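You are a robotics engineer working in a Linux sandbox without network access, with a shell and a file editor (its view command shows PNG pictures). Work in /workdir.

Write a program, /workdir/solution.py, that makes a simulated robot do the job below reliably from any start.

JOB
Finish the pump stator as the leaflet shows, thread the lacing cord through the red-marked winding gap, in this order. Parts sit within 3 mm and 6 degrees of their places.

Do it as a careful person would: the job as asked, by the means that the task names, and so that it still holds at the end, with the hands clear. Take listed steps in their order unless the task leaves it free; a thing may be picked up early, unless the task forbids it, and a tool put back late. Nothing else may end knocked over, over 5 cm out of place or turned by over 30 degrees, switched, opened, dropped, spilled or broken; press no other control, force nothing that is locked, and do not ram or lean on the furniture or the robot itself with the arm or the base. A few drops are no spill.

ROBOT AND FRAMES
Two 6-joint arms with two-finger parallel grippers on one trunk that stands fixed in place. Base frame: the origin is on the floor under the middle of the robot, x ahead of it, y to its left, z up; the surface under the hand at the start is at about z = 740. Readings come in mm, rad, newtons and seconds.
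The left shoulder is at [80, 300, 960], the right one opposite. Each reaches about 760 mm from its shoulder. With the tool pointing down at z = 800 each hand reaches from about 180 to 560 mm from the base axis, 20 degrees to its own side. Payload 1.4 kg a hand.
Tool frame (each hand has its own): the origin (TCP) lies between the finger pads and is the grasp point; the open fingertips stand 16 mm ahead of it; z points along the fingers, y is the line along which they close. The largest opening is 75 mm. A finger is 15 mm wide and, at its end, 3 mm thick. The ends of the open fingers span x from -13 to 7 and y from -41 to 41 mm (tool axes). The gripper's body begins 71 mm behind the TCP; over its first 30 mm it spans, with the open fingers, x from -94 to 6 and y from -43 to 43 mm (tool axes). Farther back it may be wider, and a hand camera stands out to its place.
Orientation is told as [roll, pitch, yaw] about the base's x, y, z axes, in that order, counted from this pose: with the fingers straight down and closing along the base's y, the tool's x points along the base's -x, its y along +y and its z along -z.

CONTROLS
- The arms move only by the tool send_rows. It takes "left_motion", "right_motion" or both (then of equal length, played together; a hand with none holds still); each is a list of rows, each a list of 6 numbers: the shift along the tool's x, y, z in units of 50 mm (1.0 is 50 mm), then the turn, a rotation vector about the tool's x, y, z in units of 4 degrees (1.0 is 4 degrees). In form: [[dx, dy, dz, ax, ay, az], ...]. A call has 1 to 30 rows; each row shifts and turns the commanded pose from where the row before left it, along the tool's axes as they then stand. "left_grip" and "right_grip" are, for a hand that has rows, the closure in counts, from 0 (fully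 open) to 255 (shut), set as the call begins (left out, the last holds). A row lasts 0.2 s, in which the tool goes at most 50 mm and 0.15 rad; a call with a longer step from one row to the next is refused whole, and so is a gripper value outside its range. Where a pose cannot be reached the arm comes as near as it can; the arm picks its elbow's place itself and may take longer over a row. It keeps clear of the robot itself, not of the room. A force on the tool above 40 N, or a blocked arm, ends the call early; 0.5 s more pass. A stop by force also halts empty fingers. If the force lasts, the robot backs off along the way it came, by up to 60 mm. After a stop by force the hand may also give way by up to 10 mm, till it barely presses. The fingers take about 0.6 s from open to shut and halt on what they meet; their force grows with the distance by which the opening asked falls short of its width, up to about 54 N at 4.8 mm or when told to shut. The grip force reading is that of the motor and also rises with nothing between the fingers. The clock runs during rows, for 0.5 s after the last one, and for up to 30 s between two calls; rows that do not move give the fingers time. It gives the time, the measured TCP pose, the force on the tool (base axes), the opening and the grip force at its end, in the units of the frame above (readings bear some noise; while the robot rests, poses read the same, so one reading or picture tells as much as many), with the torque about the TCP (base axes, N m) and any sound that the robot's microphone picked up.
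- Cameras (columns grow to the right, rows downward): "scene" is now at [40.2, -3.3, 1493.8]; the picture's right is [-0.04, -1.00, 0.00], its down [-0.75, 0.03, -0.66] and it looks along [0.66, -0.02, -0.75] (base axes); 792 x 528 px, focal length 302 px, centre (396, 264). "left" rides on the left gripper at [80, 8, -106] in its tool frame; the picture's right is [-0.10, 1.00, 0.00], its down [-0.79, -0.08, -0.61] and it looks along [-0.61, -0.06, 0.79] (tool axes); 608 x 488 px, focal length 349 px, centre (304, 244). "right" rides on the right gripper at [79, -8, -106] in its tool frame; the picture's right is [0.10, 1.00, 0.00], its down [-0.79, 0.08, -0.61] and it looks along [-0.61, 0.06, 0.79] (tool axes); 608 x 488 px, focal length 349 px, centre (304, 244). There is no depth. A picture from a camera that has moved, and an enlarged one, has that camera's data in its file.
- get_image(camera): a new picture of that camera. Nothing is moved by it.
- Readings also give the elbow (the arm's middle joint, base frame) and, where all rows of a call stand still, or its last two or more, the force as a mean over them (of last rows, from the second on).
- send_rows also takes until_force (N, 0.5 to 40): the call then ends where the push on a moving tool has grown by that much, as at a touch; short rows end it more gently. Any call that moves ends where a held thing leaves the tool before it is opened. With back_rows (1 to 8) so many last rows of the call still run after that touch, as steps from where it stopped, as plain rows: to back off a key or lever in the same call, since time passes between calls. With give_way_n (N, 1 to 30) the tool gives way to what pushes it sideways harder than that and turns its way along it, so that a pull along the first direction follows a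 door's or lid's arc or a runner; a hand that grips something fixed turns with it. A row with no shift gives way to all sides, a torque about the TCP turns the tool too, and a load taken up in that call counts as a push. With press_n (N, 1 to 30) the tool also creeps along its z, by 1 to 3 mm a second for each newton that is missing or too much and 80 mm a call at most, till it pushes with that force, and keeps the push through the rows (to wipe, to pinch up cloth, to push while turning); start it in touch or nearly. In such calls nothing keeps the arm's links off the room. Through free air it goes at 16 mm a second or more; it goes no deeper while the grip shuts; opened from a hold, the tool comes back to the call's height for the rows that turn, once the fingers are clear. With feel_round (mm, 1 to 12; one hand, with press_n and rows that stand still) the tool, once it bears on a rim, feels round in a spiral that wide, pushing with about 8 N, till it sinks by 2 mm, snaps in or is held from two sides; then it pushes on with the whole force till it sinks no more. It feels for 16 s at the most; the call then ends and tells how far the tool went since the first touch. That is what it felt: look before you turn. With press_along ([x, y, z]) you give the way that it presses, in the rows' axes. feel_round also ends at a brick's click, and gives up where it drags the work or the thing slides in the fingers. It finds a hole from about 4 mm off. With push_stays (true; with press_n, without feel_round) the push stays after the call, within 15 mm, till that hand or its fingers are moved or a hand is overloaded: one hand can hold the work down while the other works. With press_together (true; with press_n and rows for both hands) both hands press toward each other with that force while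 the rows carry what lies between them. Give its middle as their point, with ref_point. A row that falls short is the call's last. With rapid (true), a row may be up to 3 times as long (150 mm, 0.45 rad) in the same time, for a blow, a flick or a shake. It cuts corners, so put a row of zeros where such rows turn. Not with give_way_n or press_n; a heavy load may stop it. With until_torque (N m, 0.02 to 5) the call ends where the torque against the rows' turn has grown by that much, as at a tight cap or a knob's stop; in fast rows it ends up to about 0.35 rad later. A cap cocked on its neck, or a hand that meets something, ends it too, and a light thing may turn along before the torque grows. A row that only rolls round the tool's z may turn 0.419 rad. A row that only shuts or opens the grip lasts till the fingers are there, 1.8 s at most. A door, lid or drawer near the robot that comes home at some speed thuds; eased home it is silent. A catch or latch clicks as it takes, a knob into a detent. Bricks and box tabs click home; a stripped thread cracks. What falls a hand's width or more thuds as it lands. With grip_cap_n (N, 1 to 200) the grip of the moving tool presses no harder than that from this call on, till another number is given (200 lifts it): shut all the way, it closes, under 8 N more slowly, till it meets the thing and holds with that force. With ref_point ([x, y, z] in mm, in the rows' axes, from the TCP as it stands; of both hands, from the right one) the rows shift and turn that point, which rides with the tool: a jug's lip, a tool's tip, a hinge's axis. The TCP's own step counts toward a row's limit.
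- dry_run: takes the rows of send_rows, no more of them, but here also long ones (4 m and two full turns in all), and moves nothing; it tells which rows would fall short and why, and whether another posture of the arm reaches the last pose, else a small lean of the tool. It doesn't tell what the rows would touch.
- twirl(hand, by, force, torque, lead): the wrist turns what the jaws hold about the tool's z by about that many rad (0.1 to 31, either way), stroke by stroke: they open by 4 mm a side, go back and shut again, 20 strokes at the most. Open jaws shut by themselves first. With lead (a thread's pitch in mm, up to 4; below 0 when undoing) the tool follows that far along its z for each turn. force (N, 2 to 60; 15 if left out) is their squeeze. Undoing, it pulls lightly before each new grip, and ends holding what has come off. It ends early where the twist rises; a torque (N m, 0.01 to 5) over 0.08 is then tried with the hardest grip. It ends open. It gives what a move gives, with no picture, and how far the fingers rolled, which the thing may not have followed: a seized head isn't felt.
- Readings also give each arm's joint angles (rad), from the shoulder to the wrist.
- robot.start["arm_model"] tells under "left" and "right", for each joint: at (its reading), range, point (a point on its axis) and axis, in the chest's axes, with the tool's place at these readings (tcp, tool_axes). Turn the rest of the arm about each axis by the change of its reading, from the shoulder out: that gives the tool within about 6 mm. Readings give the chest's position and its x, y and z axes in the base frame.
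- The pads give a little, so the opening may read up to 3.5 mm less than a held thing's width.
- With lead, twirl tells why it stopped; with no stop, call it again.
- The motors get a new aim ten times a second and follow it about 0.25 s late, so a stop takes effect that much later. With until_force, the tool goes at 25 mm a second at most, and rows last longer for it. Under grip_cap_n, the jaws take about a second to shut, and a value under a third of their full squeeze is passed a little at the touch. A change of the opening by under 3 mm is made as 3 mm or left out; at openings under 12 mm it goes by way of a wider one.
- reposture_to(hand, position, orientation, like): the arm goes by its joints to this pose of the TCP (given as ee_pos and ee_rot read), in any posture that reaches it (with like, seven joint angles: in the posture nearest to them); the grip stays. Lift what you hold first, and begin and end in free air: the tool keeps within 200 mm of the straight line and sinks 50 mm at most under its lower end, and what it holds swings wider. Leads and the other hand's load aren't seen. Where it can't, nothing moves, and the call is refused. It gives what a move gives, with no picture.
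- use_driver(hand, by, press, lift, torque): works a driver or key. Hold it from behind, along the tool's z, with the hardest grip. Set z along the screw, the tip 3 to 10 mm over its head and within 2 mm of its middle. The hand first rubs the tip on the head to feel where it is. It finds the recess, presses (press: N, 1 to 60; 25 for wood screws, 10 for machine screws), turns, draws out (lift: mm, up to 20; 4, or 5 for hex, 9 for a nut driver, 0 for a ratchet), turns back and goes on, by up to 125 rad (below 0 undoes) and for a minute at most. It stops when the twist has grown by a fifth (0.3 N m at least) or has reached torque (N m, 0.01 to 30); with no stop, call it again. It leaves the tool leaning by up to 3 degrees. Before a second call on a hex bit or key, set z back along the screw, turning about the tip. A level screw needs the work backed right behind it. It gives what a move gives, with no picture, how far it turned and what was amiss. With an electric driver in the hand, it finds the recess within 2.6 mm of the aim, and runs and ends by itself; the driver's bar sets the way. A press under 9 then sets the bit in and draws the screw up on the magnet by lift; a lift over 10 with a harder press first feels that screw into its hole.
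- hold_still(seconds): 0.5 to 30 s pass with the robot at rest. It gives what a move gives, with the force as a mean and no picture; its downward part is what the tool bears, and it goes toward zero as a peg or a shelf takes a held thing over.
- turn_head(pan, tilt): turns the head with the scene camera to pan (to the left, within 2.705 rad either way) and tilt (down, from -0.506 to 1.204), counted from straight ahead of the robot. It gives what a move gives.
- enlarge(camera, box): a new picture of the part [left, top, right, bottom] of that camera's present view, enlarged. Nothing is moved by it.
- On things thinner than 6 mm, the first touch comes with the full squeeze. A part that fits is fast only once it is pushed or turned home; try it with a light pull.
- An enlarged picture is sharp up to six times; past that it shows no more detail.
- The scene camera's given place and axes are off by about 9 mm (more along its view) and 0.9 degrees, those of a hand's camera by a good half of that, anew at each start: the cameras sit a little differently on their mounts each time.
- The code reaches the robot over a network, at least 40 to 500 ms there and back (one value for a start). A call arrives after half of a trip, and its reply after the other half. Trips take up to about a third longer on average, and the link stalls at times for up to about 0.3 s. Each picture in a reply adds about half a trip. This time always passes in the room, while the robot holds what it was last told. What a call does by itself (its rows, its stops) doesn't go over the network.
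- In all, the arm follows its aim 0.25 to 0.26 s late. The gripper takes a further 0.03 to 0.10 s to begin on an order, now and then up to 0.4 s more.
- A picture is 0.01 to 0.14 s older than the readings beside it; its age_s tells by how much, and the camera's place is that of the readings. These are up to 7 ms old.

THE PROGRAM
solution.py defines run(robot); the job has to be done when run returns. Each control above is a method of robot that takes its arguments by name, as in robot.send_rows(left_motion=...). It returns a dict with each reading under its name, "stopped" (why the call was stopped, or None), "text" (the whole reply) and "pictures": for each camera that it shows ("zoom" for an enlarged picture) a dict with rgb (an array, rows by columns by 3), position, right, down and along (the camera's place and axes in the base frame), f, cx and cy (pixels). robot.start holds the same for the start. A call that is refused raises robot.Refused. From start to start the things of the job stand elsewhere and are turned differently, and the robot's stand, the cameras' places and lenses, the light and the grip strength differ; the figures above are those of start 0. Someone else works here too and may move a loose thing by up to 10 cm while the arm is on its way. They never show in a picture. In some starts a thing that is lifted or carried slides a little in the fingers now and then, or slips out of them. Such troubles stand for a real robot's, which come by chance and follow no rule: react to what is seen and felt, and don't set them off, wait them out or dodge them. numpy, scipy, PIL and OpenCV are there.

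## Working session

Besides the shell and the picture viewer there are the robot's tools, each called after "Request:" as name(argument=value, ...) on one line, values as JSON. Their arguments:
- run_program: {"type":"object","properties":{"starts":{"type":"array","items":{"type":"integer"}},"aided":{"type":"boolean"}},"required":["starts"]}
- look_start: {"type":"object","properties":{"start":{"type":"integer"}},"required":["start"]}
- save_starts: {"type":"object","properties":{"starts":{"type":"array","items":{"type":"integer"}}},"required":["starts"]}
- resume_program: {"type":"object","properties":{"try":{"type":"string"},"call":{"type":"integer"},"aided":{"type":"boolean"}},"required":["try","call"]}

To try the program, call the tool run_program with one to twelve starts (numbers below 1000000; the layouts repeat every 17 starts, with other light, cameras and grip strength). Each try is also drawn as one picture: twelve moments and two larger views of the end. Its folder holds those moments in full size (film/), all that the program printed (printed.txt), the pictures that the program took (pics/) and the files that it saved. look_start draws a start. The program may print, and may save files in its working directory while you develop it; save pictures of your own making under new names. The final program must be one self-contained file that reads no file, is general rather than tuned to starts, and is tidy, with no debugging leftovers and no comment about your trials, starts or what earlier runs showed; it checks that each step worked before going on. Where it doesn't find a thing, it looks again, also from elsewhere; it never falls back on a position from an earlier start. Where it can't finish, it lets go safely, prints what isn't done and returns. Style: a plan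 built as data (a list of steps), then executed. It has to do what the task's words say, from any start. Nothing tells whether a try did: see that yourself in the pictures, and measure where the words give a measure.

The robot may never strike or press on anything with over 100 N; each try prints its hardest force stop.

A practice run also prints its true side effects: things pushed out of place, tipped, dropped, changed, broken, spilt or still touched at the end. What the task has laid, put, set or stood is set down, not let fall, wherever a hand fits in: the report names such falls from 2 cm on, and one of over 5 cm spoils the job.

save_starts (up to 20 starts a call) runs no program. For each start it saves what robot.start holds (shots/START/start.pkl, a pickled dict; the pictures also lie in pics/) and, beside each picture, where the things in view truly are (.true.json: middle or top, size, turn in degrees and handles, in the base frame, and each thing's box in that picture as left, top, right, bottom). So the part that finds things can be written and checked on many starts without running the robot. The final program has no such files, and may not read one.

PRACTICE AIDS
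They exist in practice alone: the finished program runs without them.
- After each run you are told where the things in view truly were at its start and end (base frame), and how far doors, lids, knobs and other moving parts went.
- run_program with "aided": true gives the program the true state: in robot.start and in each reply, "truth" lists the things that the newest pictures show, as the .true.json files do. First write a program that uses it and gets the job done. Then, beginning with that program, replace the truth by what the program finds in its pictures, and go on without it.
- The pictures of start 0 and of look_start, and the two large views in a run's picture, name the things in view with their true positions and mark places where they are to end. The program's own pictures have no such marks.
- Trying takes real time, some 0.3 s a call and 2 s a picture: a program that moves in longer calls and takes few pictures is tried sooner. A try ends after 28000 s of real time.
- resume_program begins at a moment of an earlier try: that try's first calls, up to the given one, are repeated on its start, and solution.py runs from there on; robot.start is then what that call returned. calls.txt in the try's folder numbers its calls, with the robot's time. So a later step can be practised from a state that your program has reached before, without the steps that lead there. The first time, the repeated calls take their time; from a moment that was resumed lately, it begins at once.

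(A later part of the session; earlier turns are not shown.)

```bash
cd /workdir/dev; cat geom.py vision.py
```

```text
import collections
import functools
import heapq
import itertools

import cv2
import numpy as np
from scipy.spatial.transform import Rotation

# ---------------------------------------------------------------- geometry

X, Y, Z = np.eye(3)
HERE = np.eye(4)
POINTING_DOWN = np.diag([-1.0, 1.0, -1.0])


def rot(vector):
    return cv2.Rodrigues(np.asarray(vector, float))[0]


def rotvec(R):
    return Rotation.from_matrix(R).as_rotvec()


def pose(R=np.eye(3), p=(0, 0, 0)):
    T = np.eye(4)
    T[:3, :3], T[:3, 3] = R, p
    return T


def shift(*p):
    return pose(p=np.ravel(p))


def turn(axis, degrees):
    return pose(rot(np.asarray(axis) * np.radians(degrees)))


def inv(T):
    return pose(T[:3, :3].T, -T[:3, :3].T @ T[:3, 3])


def squared(T):
    """T with the rounding errors taken out of its axes."""
    return pose(Rotation.from_matrix(T[:3, :3]).as_matrix(), T[:3, 3])


def apply(T, points):
    return np.asarray(points, float) @ T[:3, :3].T + T[:3, 3]


def unit(v):
    return v / np.maximum(np.linalg.norm(v, axis=-1, keepdims=True), 1e-9)


def nudged(T, twist):
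    """T shifted by twist[:3] and turned about its own origin by twist[3:], in the outer axes."""
    return pose(rot(twist[3:]) @ T[:3, :3], T[:3, 3] + twist[:3])


def twist_to(A, B):
    return np.r_[B[:3, 3] - A[:3, 3], rotvec(B[:3, :3] @ A[:3, :3].T)]


def apart(A, B):
    """Distance (mm) and angle (degrees) between two poses."""
    twist = twist_to(A, B)
    return np.linalg.norm(twist[:3]), np.degrees(np.linalg.norm(twist[3:]))


def tool_axes(heading, tilt):
    """The tool leaning from straight down by tilt toward heading (degrees), closing level."""
    return turn(Z, heading) @ turn(Y, -tilt) @ pose(POINTING_DOWN)


def station(angle, radius=0.0, z=0.0):
    """A frame on the stator: x points outward, y along the circle, z up."""
    return turn(Z, angle) @ shift(radius, 0, z)


def spread(mm, degrees):
    return np.r_[np.ones(3) * mm, np.ones(3) * np.radians(degrees)]


def cross_matrix(v):
    return np.cross(np.eye(3), v)


def leverage(T, point):
    """How a pose at this point, fixed to frame T, moves with a twist in T's own axes."""
    R = T[:3, :3]
    return np.block([[R, -cross_matrix(point - T[:3, 3]) @ R], [np.zeros((3, 3)), R]])


def box_distance(points, middle, half):
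    beyond = np.abs(points - middle) - half
    return np.linalg.norm(np.maximum(beyond, 0), axis=-1) + np.minimum(beyond.max(-1), 0)


def rod_distance(points, a, b, radius):
    a, way = np.asarray(a, float), np.subtract(b, a)
    along = np.clip((points - a) @ way / (way @ way), 0, 1)
    return np.linalg.norm(points - a - along[..., None] * way, axis=-1) - radius


def box_corners(middle, half):
    return middle + np.array([(x, y, z) for x in (-1, 1) for y in (-1, 1) for z in (-1, 1)]) * half


def line(a, b, step):
    return np.linspace(a, b, int(np.linalg.norm(np.subtract(b, a)) / step) + 2)
from geom import *

# ---------------------------------------------------------------- fitting outlines to pictures

# A cue weighs the logarithms of red, green and blue so that the inside of an edge scores high.
DARK, DIM = (-0.6, -0.25, -0.15), (-1.6, -0.2, -0.2)
RED, BLUE, YELLOW = (1.3, -1.3, 0), (-0.8, 0, 0.8), (0, 1.0, -1.0)
GREEN, COPPER, WHITE, EITHER = (-1.5, 1.5, 0), (0.8, 0, -0.8), (-0.6, 0, 0.8), (0, 0, 0)


class View:
    """A picture with its camera's pose (x right, y down, z along)."""

    def __init__(self, picture, T=None):
        self.rgb = np.asarray(picture["rgb"])
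        self.plain = self.rgb.astype(np.float32)
        self.log = np.log(self.plain + 12)
        self.f, self.centre = picture["f"], np.array([picture["cx"], picture["cy"]]) - 0.5
        axes = np.column_stack([picture[k] for k in ("right", "down", "along")])
        self.told = pose(Rotation.from_matrix(axes).as_matrix(), picture["position"])
        self.T = self.told if T is None else T
        self.size = np.array(self.rgb.shape[1::-1])
        self.screens = []
        self.slopes = {}

    def project(self, points):
        local = apply(inv(self.T), points)
        depth = np.maximum(local[..., 2], 1.0)
        return self.centre + self.f * local[..., :2] / depth[..., None], depth

    def ray(self, pixel):
        xy = (np.asarray(pixel, float) - self.centre) / self.f
        return unit(np.concatenate([xy, np.ones_like(xy[..., :1])], -1) @ self.T[:3, :3].T)

    def at_height(self, pixel, z):
        ray, eye = self.ray(pixel), self.T[:3, 3]
        return eye + ray * ((z - eye[2]) / ray[..., 2])[..., None]

    def frames(self, points, border=4):
        pixels, depth = self.project(points)
        return ((pixels > border) & (pixels < self.size - 1 - border)).all(-1) & (depth > 20)

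    def shows(self, points):
        shown = self.frames(points)
        for screen in self.screens:
            shown[shown] = ~hidden(points[shown], self.T[:3, 3], screen)
        return shown


def hidden(points, eye, solid):
    """Which of the points have something solid on the way to the eye."""
    if not len(points):
        return np.zeros(0, bool)
    span = np.linalg.norm(eye - points, axis=1)
    steps = np.r_[np.arange(2, 20, 1.5), np.arange(20, 150, 3.0), np.arange(150, 420, 9.0)]
    steps = steps[steps < span.max() - 20]
    spots = points[:, None] + unit(eye - points)[:, None] * steps[:, None]
    return (solid(spots.reshape(-1, 3)).reshape(spots.shape[:2]) & (steps < span[:, None] - 20)).any(1)


def sample(image, pixels):
    flat = pixels.reshape(-1, pixels.shape[-2], 2).astype(np.float32)
    values = cv2.remap(image, flat, None, cv2.INTER_LINEAR, borderMode=cv2.BORDER_REPLICATE)
    return values.reshape(pixels.shape[:-1] + image.shape[2:])


def edge(a, b, outward, cue, step=1.5):
    """Rows of point, direction, outward direction and cue along a straight edge."""
    a, b = np.asarray(a, float), np.asarray(b, float)
    count = max(1, int(np.linalg.norm(b - a) / step))
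    points = a + (b - a) * ((np.arange(count) + 0.5) / count)[:, None]
    return np.hstack([points, np.tile(np.r_[unit(b - a), outward, cue], (count, 1))])


def arc(radius, z, outward, cue, step, span=(0, 360), centre=(0, 0)):
    """The same along a level arc; outward is given as (radial, upward)."""
    count = max(1, int(np.radians(span[1] - span[0]) * radius / step))
    angles = np.radians(span[0] + (span[1] - span[0]) * (np.arange(count) + 0.5) / count)
    radial = np.c_[np.cos(angles), np.sin(angles), np.zeros(count)]
    return np.hstack([radial * radius + np.r_[centre, z], np.cross(Z, radial),
                      radial * outward[0] + Z * outward[1], np.tile(cue, (count, 1))])


def moved(T, edges):
    R = T[:3, :3]
    return np.hstack([apply(T, edges[:, :3]), edges[:, 3:6] @ R.T, edges[:, 6:9] @ R.T, edges[:, 9:]])


def flanks(eye, centre, radius, low, high, cue, step=1.5):
    """The two contour lines of an upright cylinder."""
    toward = np.r_[eye[:2] - centre[:2], 0]
    lean = radius / np.linalg.norm(toward)
    rows = []
    for side in (-1, 1):
        normal = unit(toward) * lean + side * np.cross(Z, unit(toward)) * np.sqrt(max(1 - lean ** 2, 0))
        foot = np.r_[centre[:2], 0] + normal * radius
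        rows.append(edge(foot + Z * low, foot + Z * high, normal, cue, step))
    return np.vstack(rows)


def contour(corners, eye, cue, steps=(1.2, 0.6)):
    """The contour of the convex body with these corners; steps are for long and for short edges."""
    middle = corners.mean(0)
    sight = unit(middle - eye)
    across = unit(np.cross(sight, (0.31, 0.52, 0.8)))
    rays = corners - eye
    flat = np.c_[rays @ across, rays @ np.cross(sight, across)] / (rays @ sight)[:, None]
    ring = corners[cv2.convexHull((flat * 1000).astype(np.float32), returnPoints=False)[:, 0]]
    rows = []
    for a, b in zip(ring, np.roll(ring, -1, 0)):
        outward = unit(np.cross(a - eye, b - eye))
        rows.append(edge(a, b, outward * np.sign(outward @ (a - middle)), cue, steps[int(np.linalg.norm(b - a) < 12)]))
    return np.vstack(rows)


def outline(pieces, eye, cue):
    """The outline of several convex bodies together."""
    contours = [contour(corners, eye, cue) for corners in pieces]
    rows = np.vstack(contours)
    beside = rows[:, :3] + 0.15 * rows[:, 6:9] - eye
    return rows[~np.any([(beside @ each[:, 6:9].T < 0).all(1) for each in contours], 0)]


def image_edges(view, edges):
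    """Pixels of edge points and their outward unit normals in the picture."""
    pixels, depth = view.project(edges[:, :3])
    along = unit(view.project(edges[:, :3] + 0.1 * edges[:, 3:6])[0] - pixels)
    normals = np.c_[along[:, 1], -along[:, 0]]
    outward = view.project(edges[:, :3] + 0.1 * edges[:, 6:9])[0] - pixels
    return pixels, normals * np.where((normals * outward).sum(1) < 0, -1, 1)[:, None], depth


def contrast(difference, cues):
    """How well a step in colour (inside less outside) suits each edge's cue."""
    signed = np.einsum("n...c,nc->n...", difference, cues)
    unsigned = np.abs(difference).mean(-1)
    free = ~cues.any(1).reshape((-1,) + (1,) * (signed.ndim - 1))
    return np.maximum(np.where(free, unsigned, signed), 0)


def saturated(strength):
    return strength / (strength + 0.25)


def falls(profile):
    """The drop from inside to outside at each place along profiles across edges."""
    return (2 * (profile[:, 2:-4] + profile[:, 1:-5] - profile[:, 4:-2] - profile[:, 5:-1])
            + profile[:, :-6] - profile[:, 6:]) / 5


def seek_edges(view, edges, reach):
    """For each edge point, the offset (pixels) to the likeliest step within reach, and its strength."""
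    pixels, normals, _ = image_edges(view, edges)
    pitch = max(0.5, reach / 12)
    half = int(np.ceil(reach / pitch)) + 18
    offsets = np.arange(-half, half + 1) * pitch
    along = np.c_[normals[:, 1], -normals[:, 0]]
    lines = pixels[:, None] + normals[:, None] * offsets[:, None]
    profile = sum(sample(view.plain, lines + along[:, None] * k) for k in (-2, -1, 0, 1, 2)) / 5
    steps = contrast(falls(np.log(profile + 12)), edges[:, 9:])
    # The soft border of a shadow goes on falling to both sides; a true edge does not.
    steps = saturated(np.maximum(steps[:, 10:-10] - np.minimum(steps[:, :-20], steps[:, 20:]), 0))
    profile, offsets = profile[:, 10:-10], offsets[13:-13]
    here = steps[:, 4:-4]
    merit = here * (here >= steps[:, 3:-5]) * (here > steps[:, 5:-3]) * np.exp(-0.5 * (offsets[4:-4] / (0.6 * reach)) ** 2)
    rows, best = np.arange(len(edges)), merit.argmax(1) + 4
    strength = np.where(merit.max(1) > 0, steps[rows, best], 0)
    # Logarithms draw an edge toward its darker side, so its exact place is read from plain values.
    drops = falls(profile)
    drops = np.einsum("nkc,nc->nk", drops, unit(drops[rows, best]))
    for _ in range(3):
        best = best - 1 + np.argmax([drops[rows, best + k] for k in (-1, 0, 1)], 0)
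    a, b, c = (drops[rows, best + k] for k in (-1, 0, 1))
    fine = 0.5 * (a - c) / np.minimum(a - 2 * b + c, -1e-6)
    return offsets[best] + np.clip(fine, -0.5, 0.5) * pitch, strength


def seen_edges(shape, T, view):
    """The edges of a shape at pose T that the view shows, in the shape's frame."""
    eye = apply(inv(T), view.T[:3, 3])
    edges = shape.edges(eye)
    edges = edges[np.abs((unit(eye - edges[:, :3]) * edges[:, 3:6]).sum(1)) < 0.95]
    return edges[view.shows(apply(T, edges[:, :3]))]


# A fitted pose, the share of its edges that were found, their number, the pose's covariance,
# and a finer measure than the share by which to compare fits.
Fit = collections.namedtuple("Fit", "T share count covariance merit", defaults=(0.0, 0, None, 0.0))


def refine(shape, views, T, doubt, reaches=(10, 6, 4, 2.5, 2), prior=None):
    """Pull the shape's edges onto the pictures' edges; doubt tells how far it may stray from prior."""
    prior = T if prior is None else prior
    stiffness = np.diag(1 / doubt ** 2) if doubt.ndim == 1 else np.linalg.inv(doubt)
    result = Fit(T)
    for reach in reaches:
        matches = []
        for view in views:
            local = seen_edges(shape, T, view)
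            if len(local) >= 4:
                edges = moved(T, local)
                pixels, normals, _ = image_edges(view, edges)
                offsets, strength = seek_edges(view, edges, reach)
                matches.append((view, local[:, :3], normals, (pixels * normals).sum(1) + offsets, strength))
        if not matches:
            return result
        strength = np.concatenate([match[4] for match in matches])
        for scale in (reach, reach / 2, reach / 3, max(reach / 5, 0.5)):
            rows, misses = [], []
            for view, local, normals, found, _ in matches:
                points = apply(T, local)
                pixels, depth = view.project(points)
                lean = -(normals * (pixels - view.centre)).sum(1) / view.f
                push = (np.c_[normals, lean] @ view.T[:3, :3].T) * (view.f / depth)[:, None]
                rows.append(np.hstack([push, np.cross(points - T[:3, 3], push)]))
                misses.append(found - (pixels * normals).sum(1))
            rows, misses = np.vstack(rows), np.concatenate(misses)
            weights = np.where(strength > 0.15, strength, 0) / (1 + (misses / scale) ** 2) ** 2
            weights = weights / max(1.5, reach / 2) ** 2
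            normal = rows.T @ (rows * weights[:, None]) + stiffness
            T = nudged(T, np.linalg.solve(normal, rows.T @ (misses * weights) + stiffness @ twist_to(T, prior)))
        good = (strength > 0.2) & (np.abs(misses) < 1.2)
        merit = (np.minimum(strength / 0.4, 1) / (1 + misses ** 2)).sum() / (len(misses) + 4)
        result = Fit(T, good.mean(), int(good.sum()), np.linalg.inv(normal), merit)
    return result


def slide(shape, view, T, reach, blur=1.5):
    """Shift the shape across the picture, by up to reach pixels, to where its edges suit best."""
    edges = seen_edges(shape, T, view)
    if len(edges) < 8:
        return 0.0, T
    edges = moved(T, edges[::len(edges) // 250 + 1])
    pixels, normals, depth = image_edges(view, edges)
    smooth = cv2.GaussianBlur(view.log, (0, 0), blur * 0.7)
    steps = np.arange(-reach, reach + 1, blur * 1.3)
    shifts = np.stack(np.meshgrid(steps, steps), -1).reshape(-1, 2)
    spots, across = pixels[:, None] + shifts, normals[:, None] * blur * 1.2
    suits = saturated(contrast(sample(smooth, spots - across) - sample(smooth, spots + across), edges[:, 9:]))
    score = suits.mean(0) * (1 - 0.15 * (shifts ** 2).sum(1) / reach ** 2)
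    best = score.argmax()
    middle = pixels.mean(0)
    way = (view.ray(middle + shifts[best]) - view.ray(middle)) * depth.mean()
    return score[best], shift(way) @ T


def locate(shape, views, T, doubt, tries=1, keep=3):
    """Find the shape near pose T: slide several guesses over the first view and refine the best."""
    view = views[0]
    covariance = np.diag(doubt ** 2) if doubt.ndim == 1 else doubt
    scale = view.f / np.linalg.norm(T[:3, 3] - view.T[:3, 3])
    reach = float(np.clip(2.5 * np.sqrt(np.diag(covariance)[:3].max()) * scale, 6, 150))
    blur = max(1.5, reach / 26)
    sight = unit(T[:3, 3] - view.T[:3, 3])
    chance = np.random.default_rng(len(views) + tries)
    guesses = [T]
    for depth in np.linspace(-2, 2, tries - 1) * np.sqrt(sight @ covariance[:3, :3] @ sight):
        guesses.append(nudged(T, np.r_[sight * depth, chance.multivariate_normal(np.zeros(6), covariance)[3:]]))
    slid = sorted((slide(shape, view, guess, reach, blur) for guess in guesses), key=lambda s: -s[0])
    reaches = (5 * blur, 3.5 * blur, 2.5 * blur, 4, 2.5, 2)
    fits = [refine(shape, views, guess, doubt, reaches, T) for _, guess in slid[:keep]]
    return max(fits, key=lambda fit: fit.merit)


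def scan(view, edges, middle, count):
    """The scores and level shifts with which these edges suit the picture best."""
    edges = edges[::len(edges) // 90 + 1]
    pixels, normals, _ = image_edges(view, edges)
    cue = tuple(edges[0, 9:])
    if cue not in view.slopes:
        smooth = cv2.GaussianBlur(view.log @ np.float32(cue), (0, 0), 1.5)
        dx, dy = (cv2.Sobel(smooth, cv2.CV_32F, k, 1 - k)[::2, ::2] / 2 for k in (1, 0))
        steps = [np.maximum(-dx * np.cos(a) - dy * np.sin(a), 0) for a in np.arange(16) * np.pi / 8]
        view.slopes[cue] = [np.pad(saturated(step), 150) for step in steps]
    height, width = np.array(view.slopes[cue][0].shape) - 300
    score = np.zeros((height, width), np.float32)
    ways = np.round(np.arctan2(normals[:, 1], normals[:, 0]) * 8 / np.pi).astype(int) % 16
    corners = np.clip((pixels - view.project(middle)[0]) / 2 + 150, 0, 300).round().astype(int)
    for (column, row), way in zip(corners, ways):
        score += view.slopes[cue][way][row:row + height, column:column + width] / len(ways)
    rows, columns = np.nonzero(score == cv2.dilate(score, np.ones((15, 15), np.uint8)))
    return [(score[rows[k], columns[k]], view.at_height((2 * columns[k], 2 * rows[k]), middle[2]) - middle)
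            for k in np.argsort(-score[rows, columns])[:count]]
```

```bash
cd /workdir/dev; cat shapes.py body.py
```

```text
from vision import *

# ---------------------------------------------------------------- the stator and its parts

BENCH = -95.0


class Stator:
    """Its frame has the origin in the middle of the stack's top and x toward the open slots."""

    PITCH = 22.5
    BORE, TOOTH, OUTSIDE, STACK = 40.9, 6.23, 75.0, 50.0
    RING = (50.0, 70.0, 16.0, 31.0)
    SLOT, WEDGE_TOP, WEDGE_REST = 44.4, 11.0, 9.0
    GROOVE, GROOVE_FLOOR, GROOVE_PLAY = 60.0, 18.5, 1.25
    LEAD, COLLAR_TOP, LEAD_TOP, COLLAR, WIRE = 66.0, 39.0, 93.0, 4.25, 1.4
    LEADS = {"blue": 112.5, "yellow": 90.0, "red": 67.5}
    OPEN_SLOTS = (-56.25, -33.75, -11.25, 11.25, 33.75, 56.25)
    POCKETS = (22.5, -22.5, -67.5)
    TIES = (45, 0, -45, -90, 135, 157.5, 180, -157.5)
    GAP, KNOT = -135.0, (-63.0, -33.0, 24.0)
    CUFF = (47.0, 61.0, 6.1, 1.25)
    MARK = (4.55, 16.5, 62.0)
    POSTS = (180, 60, -60)
    TIE = (1.8, 49.0, 71.0, 32.0)

    def __init__(self):
        self.spots = np.vstack([line(station(angle, self.LEAD, 36)[:3, 3], station(angle, self.LEAD, 92)[:3, 3], 3)
                                for angle in self.LEADS.values()])
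        self.wedged = {a for a in np.arange(-168.75, 180, self.PITCH) if a not in self.OPEN_SLOTS}

    def solid(self, points):
        x, y, z = points.T
        radius, angle = np.hypot(x, y), np.degrees(np.arctan2(y, x))
        beside = np.abs(np.radians(angle % self.PITCH - self.PITCH / 2)) * radius
        inner, outer, low, high = self.RING
        stack = (z < -0.3) & (radius > self.BORE + 0.8) & (radius < self.OUTSIDE - 0.4)
        ring = ((radius - (inner + outer) / 2) / 10.8) ** 4 + ((z - (low + high) / 2) / 8.3) ** 4 < 1
        legs = (z > 0) & (z < high - 5) & (radius > 48.5) & (radius < 61) & (beside < 4.3 + np.maximum(z - 8, 0) / 2)
        wedges = (z < self.WEDGE_TOP - 0.4) & (np.abs(radius - self.SLOT) < 1.2) & (beside < 4.2)
        return stack | ring | legs | (wedges & np.isin(self.slot_of(points), list(self.wedged)))

    def distance(self, points):
        flat = np.c_[np.hypot(points[:, 0], points[:, 1]), points[:, 2]]
        found = [box_distance(flat, (58, -45), (17, 45)), box_distance(flat, (60, 23.5), (6.5, 4)) - 4.5,
                 box_distance(flat, (54, 8), (7, 8)), box_distance(flat, (47, -91), (47, 4))]
        found += [box_distance(apply(inv(station(angle)), points), (85, 0, -58), (12, 10, 35)) for angle in self.POSTS]
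        for angle in self.LEADS.values():
            foot = station(angle, self.LEAD)[:3, 3]
            found.append(rod_distance(points, foot + Z * 31, foot + Z * (self.LEAD_TOP - 1.5), 1.5))
            found.append(rod_distance(points, foot + Z * 31, foot + Z * 36, self.COLLAR))
        found.append(np.where(np.isin(self.slot_of(points), list(self.wedged)),
                              box_distance(flat, (self.SLOT, 0), (1.6, self.WEDGE_TOP)), np.inf))
        return np.min(found, 0)

    def slot_of(self, points):
        return (np.degrees(np.arctan2(points[:, 1], points[:, 0])) // self.PITCH + 0.5) * self.PITCH

    def features(self, eye):
        def facing(T, sign):
            return sign * apply(inv(T), eye)[0] > 0.3 * np.linalg.norm(eye[:2] - T[:2, 3])

        for angle in np.arange(0, 360, self.PITCH):
            T, w = station(angle, self.BORE), self.TOOTH
            if facing(T, -1):
                yield "tooth top", moved(T, edge((0, 1 - w, 0), (0, w - 1, 0), Z, DARK, 1.2))
                for side in (-1, 1):
                    yield "tooth side", moved(T, edge((0, side * w, -1), (0, side * w, -25), side * Y, DIM, 2))
        for angle in self.wedged:
            T = station(angle, self.SLOT)
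            yield "wedge", moved(T, box_edges(apply(inv(T), eye), (1.5, 4.5), 2, self.WEDGE_TOP, RED, foot=False))
        for colour, angle in self.LEADS.items():
            centre = station(angle, self.LEAD)[:3, 3]
            cue = {"blue": BLUE, "yellow": (-1.0, 1.4, -0.3), "red": (0.4, -1.4, 1.0)}[colour]
            yield "collar", flanks(eye, centre, self.COLLAR, self.COLLAR_TOP - 7, self.COLLAR_TOP - 1, cue, 0.7)
            yield "lead", flanks(eye, centre, self.WIRE, self.COLLAR_TOP + 3, self.LEAD_TOP - 2, EITHER, 2)
            away = unit(np.r_[centre[:2] - eye[:2], 0]) * np.sign(eye[2] - self.LEAD_TOP)
            top, across = centre + Z * self.LEAD_TOP + away * 0.8, np.cross(Z, away) * 0.5
            yield "lead top", edge(top - across, top + across, Z + away, EITHER, 0.2)
        half, drop, start = self.MARK
        for radius, sign in ((self.OUTSIDE + 0.1, 1), (self.BORE - 0.1, -1)):
            T = station(self.GAP, radius)
            if facing(T, sign):
                for side in (-1, 1):
                    yield f"mark{sign}", moved(T, edge((0, side * half, -1), (0, side * half, 1 - drop), side * Y, RED, 1))
                yield f"mark foot{sign}", moved(T, edge((0, 1 - half, -drop), (0, half - 1, -drop), -Z, RED, 0.4))
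        if eye[2] > 15:
            T = station(self.GAP)
            yield "mark end", moved(T, edge((start, 1 - half, 0), (start, half - 1, 0), -X, RED, 0.6))
            for side in (-1, 1):
                yield "mark top", moved(T, edge((start + 1, side * half, 0), (74, side * half, 0), side * Y, RED, 1))
            rim = arc(self.OUTSIDE, 0, (1, 0), EITHER, 3)
            yield "rim", rim[(unit(eye - rim[:, :3]) * rim[:, 6:9]).sum(1) < 0]
        for angle in self.TIES:
            T = station(angle)
            half, inner, outer, top = self.TIE
            sight = unit(apply(inv(T), eye) - (60, 0, top))
            for side in (-1, 1):
                if sight[2] > 0.3 and abs(sight[1]) < 1.2 * sight[2]:
                    yield f"tie top {angle} {side}", moved(T, edge((56, side * half, top), (64, side * half, top), side * Y, WHITE, 1.2))
                for radius, sign in ((inner, -1), (outer, 1)):
                    if sign * sight[0] > 0.6:
                        yield f"tie{sign} {angle} {side}", moved(T, edge((radius, side * half, 20), (radius, side * half, 27), side * Y, WHITE, 1.2))
        if np.hypot(*eye[:2]) > self.OUTSIDE + 5:
            yield "stack", flanks(eye, np.zeros(3), self.OUTSIDE, -25, -1, EITHER, 1.5)

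    def edges(self, eye):
        rows = np.vstack([rows for _, rows in self.features(eye)])
        return rows[~hidden(rows[:, :3], eye, self.solid)]


def box_edges(eye, half, low, high, cue, foot=True, trim=0.8, step=1.5):
    """The contour of an upright box."""
    lows, highs = np.r_[-half[0], -half[1], low], np.r_[half[0], half[1], high]
    rows = []
    for along in range(3):
        i, j = (along + 1) % 3, (along + 2) % 3
        for si in (-1, 1):
            for sj in (-1, 1):
                corner = np.where(np.eye(3)[i] * si + np.eye(3)[j] * sj > 0, highs, lows)
                on_foot = along != 2 and corner[2] == low
                if ((eye[i] - corner[i]) * si > 0) != ((eye[j] - corner[j]) * sj > 0) and (foot or not on_foot):
                    a, b = corner.copy(), corner.copy()
                    a[along], b[along] = lows[along] + trim, highs[along] - trim
                    rows.append(edge(a, b, np.eye(3)[i] * si + np.eye(3)[j] * sj, cue, step))
    return np.vstack(rows) if rows else np.zeros((0, 12))


def level_ring(half, z):
    return np.array([(x * half[0], y * half[1], z) for x in (-1, 1) for y in (-1, 1)])


class Part:
    """A loose part. Its frame has the origin at the end that goes in first, and z along its length.

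    In its rack, which is RACK high, that end stands FOOT over the bench. SHOWN is the stretch that shows when it is in place.
    """

    TURNS, CORD, seated = (0, 180), np.inf, False

    def __init__(self, T, racked=False):
        self.T, self.racked = T, racked
        self.middle = Z * self.LENGTH / 2
        self.half = np.r_[self.HALF, self.LENGTH / 2]
        self.spots = np.vstack([line(corner, corner + Z * self.LENGTH, 4) for corner in level_ring(self.HALF, 0)])

    @classmethod
    def symmetries(cls):
        return [flip @ turn(Z, angle) for flip in (HERE, shift(Z * cls.LENGTH) @ turn(X, 180)) for angle in cls.TURNS]

    def twins(self):
        """The poses that this part may be taken to have; one from a rack keeps its sides as they are."""
        return [self.T] if self.racked else [self.T @ S for S in self.symmetries()]

    def edges(self, eye):
        return contour(self.CORNERS, eye, self.CUE)

    def distance(self, points):
        return box_distance(points, self.middle, self.half)

    @classmethod
    def lying(cls, roll=0):
        """Its pose when it lies level with its middle at the origin and its leading end toward x."""
        return turn(Y, -90) @ turn(Z, roll) @ shift(-Z * cls.LENGTH / 2)

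    def favour(self, view, T):
        """What else in a picture speaks for this pose."""
        return 0.0

    @property
    def centre(self):
        return apply(self.T, self.middle)

    def spine(self, low, high):
        return line(Z * low, Z * high, 3)


class Wedge(Part):
    NAME, CUE, HALF, LENGTH = "slot wedge", (1.0, -1.4, 0), (1.5, 4.5), 62.0
    FOOT, RACK, SHOWN = 8.0, 28.0, (55, 62)
    CORNERS = np.vstack([level_ring((1, 3.5), 0), level_ring(HALF, 2), level_ring(HALF, 60), level_ring((1, 3.5), 62)])


class Sleeve(Part):
    HALF, LENGTH = (3.8, 3.8), 45.0
    FOOT, RACK, SHOWN = 20.0, 20.0, (10, 45)
    CORNERS = np.array([station(angle, radius, z)[:3, 3] for angle in range(0, 360, 15)
                        for radius, z in ((3.4, 0), (3.82, 0.4), (3.82, 44.6), (3.4, 45))])

    def edges(self, eye):
        return contour(self.CORNERS, eye, self.CUE, (1.5, 0.3))

    def twins(self):
        return [T @ turn(Z, angle) for T in super().twins()[::2] for angle in range(0, 360, 15)]

    def distance(self, points):
        return box_distance(np.c_[np.hypot(points[:, 0], points[:, 1]), points[:, 2]], (0, 22.5), (3.8, 22.5))


class BlueSleeve(Sleeve):
    NAME, CUE, COLOUR = "blue sleeve", BLUE, "blue"


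class YellowSleeve(Sleeve):
    NAME, CUE, COLOUR = "yellow sleeve", YELLOW, "yellow"


class RedSleeve(Sleeve):
    NAME, CUE, COLOUR = "red sleeve", RED, "red"


class Separator(Part):
    """A thin sheet, bent round a centre that lies on its -x."""

    NAME, CUE, HALF, LENGTH = "phase separator", (-1.0, 2.0, -1.0), (0.5, 17.0), 28.0
    FOOT, RACK, SHOWN = 12.0, 20.0, (20, 28)
    RADIUS, SPAN, TURNS = 60.0, 16.3, (0,)
    # Their rack goes on in a plate with the bodkin's two rests: middles, from the last separator, and half sizes.
    RACK_END = (((-1, 31, 10), (25, 7, 10)), ((-1, 82, 2), (14, 44, 2)), ((-1, 77, 7), (10, 3, 7)), ((-1, 117, 7), (10, 3, 7)))

    def __init__(self, T, racked=False):
        super().__init__(T, racked)
        self.spots = np.array([self.on_sheet(angle, z) for angle in np.linspace(-self.SPAN, self.SPAN, 9)
                               for z in np.linspace(0, self.LENGTH, 6)])
        joints = np.array([[self.on_sheet(angle, z, out) for z in (0, self.LENGTH) for out in (-self.HALF[0], self.HALF[0])]
                           for angle in np.linspace(-self.SPAN, self.SPAN, 6)])
        self.pieces = np.concatenate([joints[:-1], joints[1:]], 1)

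    def on_sheet(self, angle, z, out=0.0):
        return station(angle, self.RADIUS + out, z)[:3, 3] - X * self.RADIUS

    def spine(self, low, high):
        return self.spots[(self.spots[:, 2] >= low) & (self.spots[:, 2] <= high)]

    def edges(self, eye):
        return outline(self.pieces, eye, self.CUE)

    def distance(self, points):
        x, y, z = (points + X * self.RADIUS).T
        return box_distance(np.c_[np.hypot(x, y) - self.RADIUS, np.arctan2(y, x) * self.RADIUS, z], self.middle, self.half)


class Bodkin(Part):
    """Its point leads; the cord leaves its other end and reaches CORD mm from the knot on the stator."""

    NAME, CUE, HALF, LENGTH, CORD = "lacing bodkin", YELLOW, (1.5, 2.5), 58.0, 270.0
    SHOWN, EYE = (0, 15), 54.0
    CORNERS = np.vstack([level_ring((1.35, 0.15), 0.4), level_ring((1.35, 2.3), 8), level_ring((1.35, 2.3), 57.9)])

    @classmethod
    def symmetries(cls):
        return [turn(Z, angle) for angle in cls.TURNS]

    def twins(self):
        return [self.T]

    @property
    def tail(self):
        return apply(self.T, Z * self.LENGTH)

    @property
    def width(self):
        """Its width as it lies, flat or on edge."""
        return 2 * self.HALF[int(abs(self.T[2, 0]) > 0.7)]

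    def edges(self, eye):
        rows = [contour(self.CORNERS, eye, self.CUE, (1.5, 0.6)), flanks(eye, np.zeros(3), 0.95, 60, 63, WHITE, 0.5)]
        sight = unit(eye - self.middle)
        if (np.abs(sight[:2]) * self.HALF[::-1] > 0.55).all():
            crease = np.r_[np.sign(sight[:2]) * (1.35, 2.3), 0]
            rows.append(edge(crease + Z * 9, crease + Z * 56, crease, EITHER))
        if unit(eye - Z * self.EYE)[0] > 0.3:
            rows.append(moved(shift(self.HALF[0], 0, self.EYE) @ turn(Y, 90), arc(1.1, 0, (1, 0), (-0.8, -0.2, 0.6), 0.35)))
        return np.vstack(rows)

    def favour(self, view, T):
        """The white cord tells its tail from its point."""
        fan = np.array([[(x * k, y * k, 32 + k) for k in range(6)] for x in (-0.5, 0, 0.5) for y in (-0.5, 0, 0.5)])
        tail, point = (sample(view.log, view.project(apply(T, self.middle + fan * way))[0])[..., 2].mean(1).max() for way in (1, -1))
        return 0.3 * np.tanh(2 * (tail - point))


class Rests:
    """The bodkin's two rests and their plate, given as boxes."""

    def __init__(self, boxes):
        self.boxes = boxes

    def edges(self, eye):
        rows = []
        for (middle, half), (along, i, j) in itertools.product(self.boxes, ((X, Y, Z), (Y, X, Z), (Z, X, Y))):
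            for one, other in itertools.product((i, -i), (j, -j) if along is Z else (j,)):
                corner, way = middle + (half - 0.2) * (one + other), along * (half - 1)
                if max((eye - corner) @ one, (eye - corner) @ other) > 0:
                    rows.append(edge(corner - way, corner + way, one + other, EITHER, 1 + half[1] / 40))
        return np.vstack(rows)
from shapes import *

# ---------------------------------------------------------------- the arm's build


class Linkage:
    """Joints: swing, shoulder, elbow, wrist pitch, wrist side, roll; all zero stands straight up."""

    LINKS = ((0, 0, 0), (20.0, 0, 0), (0, 0, 264.0), (0, 0, 252.2), (0, 0, 73.8), (0, 0, 0))
    AXES = (Z, Y, Y, Y, X, Z)
    TOOL = (43.5, 0, 166.7)
    LOW = np.array([-2.5, -1.5, 0.0, -1.29, -1.53, -2.05])
    HIGH = np.array([2.5, 2.05, 2.8, 1.77, 1.53, 2.05])

    def __init__(self, root):
        self.root = root

    def frames(self, joints):
        T, frames = self.root, []
        for link, axis, angle in zip(self.LINKS, self.AXES, joints):
            T = T @ pose(rot(axis * angle), link)
            frames.append(T)
        return frames + [T @ shift(self.TOOL)]

    def tool(self, joints):
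        return self.frames(joints)[-1]

    def solve(self, T):
        """The joint angles for tool poses, and how many mm the arm could stretch farther."""
        upper, fore, last = (link[2] for link in self.LINKS[2:5])
        T = inv(self.root) @ T
        x, y, z = (T[..., :3, :] @ np.r_[np.negative(self.TOOL), 1]).T
        swing = np.arctan2(y, x)
        north, west, upward = (T[..., k, :3].T for k in range(3))
        forward, sideways = north * np.cos(swing) + west * np.sin(swing), west * np.cos(swing) - north * np.sin(swing)
        pitch = np.pi - np.arctan2(forward[2], -upward[2])
        side, roll = -np.arcsin(np.clip(sideways[2], -1, 1)), np.arctan2(sideways[0], sideways[1])
        ahead, up = np.hypot(x, y) - self.LINKS[1][0] - last * np.sin(pitch), z - last * np.cos(pitch)
        span = np.hypot(ahead, up)
        elbow = np.arccos(np.clip((span ** 2 - upper ** 2 - fore ** 2) / (2 * upper * fore), -1, 1))
        shoulder = np.arctan2(ahead, up) - np.arctan2(fore * np.sin(elbow), upper + fore * np.cos(elbow))
        return np.stack([swing, shoulder, elbow, pitch - shoulder - elbow, side, roll], -1), upper + fore - span

    def spare(self, T, offsets=0.0):
        """What is left to the nearest limit, counting a degree of a joint as 2 mm of stretch."""
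        joints, stretch = self.solve(T)
        below, above = joints - offsets - self.LOW, self.HIGH - joints + offsets
        return np.minimum(stretch, 2 * np.degrees(np.minimum(np.delete(below, 2, -1).min(-1), above.min(-1))))


class Gripper:
    """The hand's shape in its tool frame."""

    FRONT, TIP, ROOT = 7.0, 16.0, -71.0
    BACK = ((-71, -47, -35, -19, -1, 16), (-88, -88, -64, -42, -24, -4.2))
    THICK = ((-71, -45, -40, -10.2, 16), (22, 22, 20.4, 7.9, 3.3))
    BODY = ((-44, 0, -79), (50, 43, 8))
    MOTOR = ((-43.5, 0, -110), (-43.5, 0, -175), 31)

    def __init__(self, side):
        self.side = side
        self.camera = np.array([90, 8 * side, -120.0])
        self.stick = (self.camera * (0, 1, 1) - X * 15, self.camera, 6)
        self.stored = {}

    def balls(self, opening):
        """Rows of centre and radius that cover its surface."""
        opening = round(opening)
        if opening not in self.stored:
            skin = []
            for z in np.r_[np.arange(self.TIP, -14, -2.0), np.arange(-14, self.ROOT, -3.0)]:
                back, thick = np.interp(z, *self.BACK), np.interp(z, *self.THICK)
                rim = [line((self.FRONT, 0, z), (self.FRONT, thick, z), 3),
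                       line((self.FRONT, thick, z), (back, thick, z), 3 if z > -14 else 9),
                       line((back, thick, z), (back, 0, z), 4)]
                skin += [(np.vstack(rim) + Y * opening / 2) * (1, side, 1) for side in (-1, 1)]
            middle, half = np.array(self.BODY)
            corners = [middle + half * (x, y, 1) for x, y in ((1, 1), (1, -1), (-1, -1), (-1, 1), (1, 1))]
            skin += [line(a, b, 4) - Z * drop for a, b in zip(corners, corners[1:]) for drop in (0, 8, 16)]
            skin = np.vstack(skin)
            rods = [(line(a, b, radius / 2), radius) for a, b, radius in (self.MOTOR, self.stick)]
            rods.append((self.camera[None], 16))
            self.stored[opening] = np.vstack([np.c_[skin, np.zeros(len(skin))]]
                                             + [np.c_[spots, np.full(len(spots), r)] for spots, r in rods])
        return self.stored[opening]

    def distance(self, points, opening):
        x, y, z = points.T
        beside = np.abs(y) - opening / 2
        finger = np.max([x - self.FRONT, (np.interp(z, *self.BACK) - x) * 0.65, -beside,
                         (beside - np.interp(z, *self.THICK)) * 0.92, z - self.TIP, self.ROOT - z], 0)
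        return np.min([finger, box_distance(points, *self.BODY), rod_distance(points, *self.MOTOR),
                       rod_distance(points, *self.stick), np.linalg.norm(points - self.camera, axis=1) - 16], 0)


class Fingers:
    """The fingers' outline as their own camera sees it."""

    OUTER = ((7, 3.3, 16), (7, 7.86, -10.15), (7, 20.36, -40))
    INNER = ((7, 0, 16), (-4.15, 0, 16), (-24, 1.26, -1), (-42, 2.89, -19))

    def __init__(self, opening):
        rows = []
        for side in (-1, 1):
            for chain, outward in ((self.OUTER, Y * side), (self.INNER, Z - X / 2)):
                corners = (np.array(chain) + Y * opening / 2) * (1, side, 1)
                rows += [edge(a + unit(b - a), b - unit(b - a), outward, EITHER, 1.2)
                         for a, b in zip(corners, corners[1:])]
        self.rows = np.vstack(rows)

    def edges(self, eye):
        return self.rows
```

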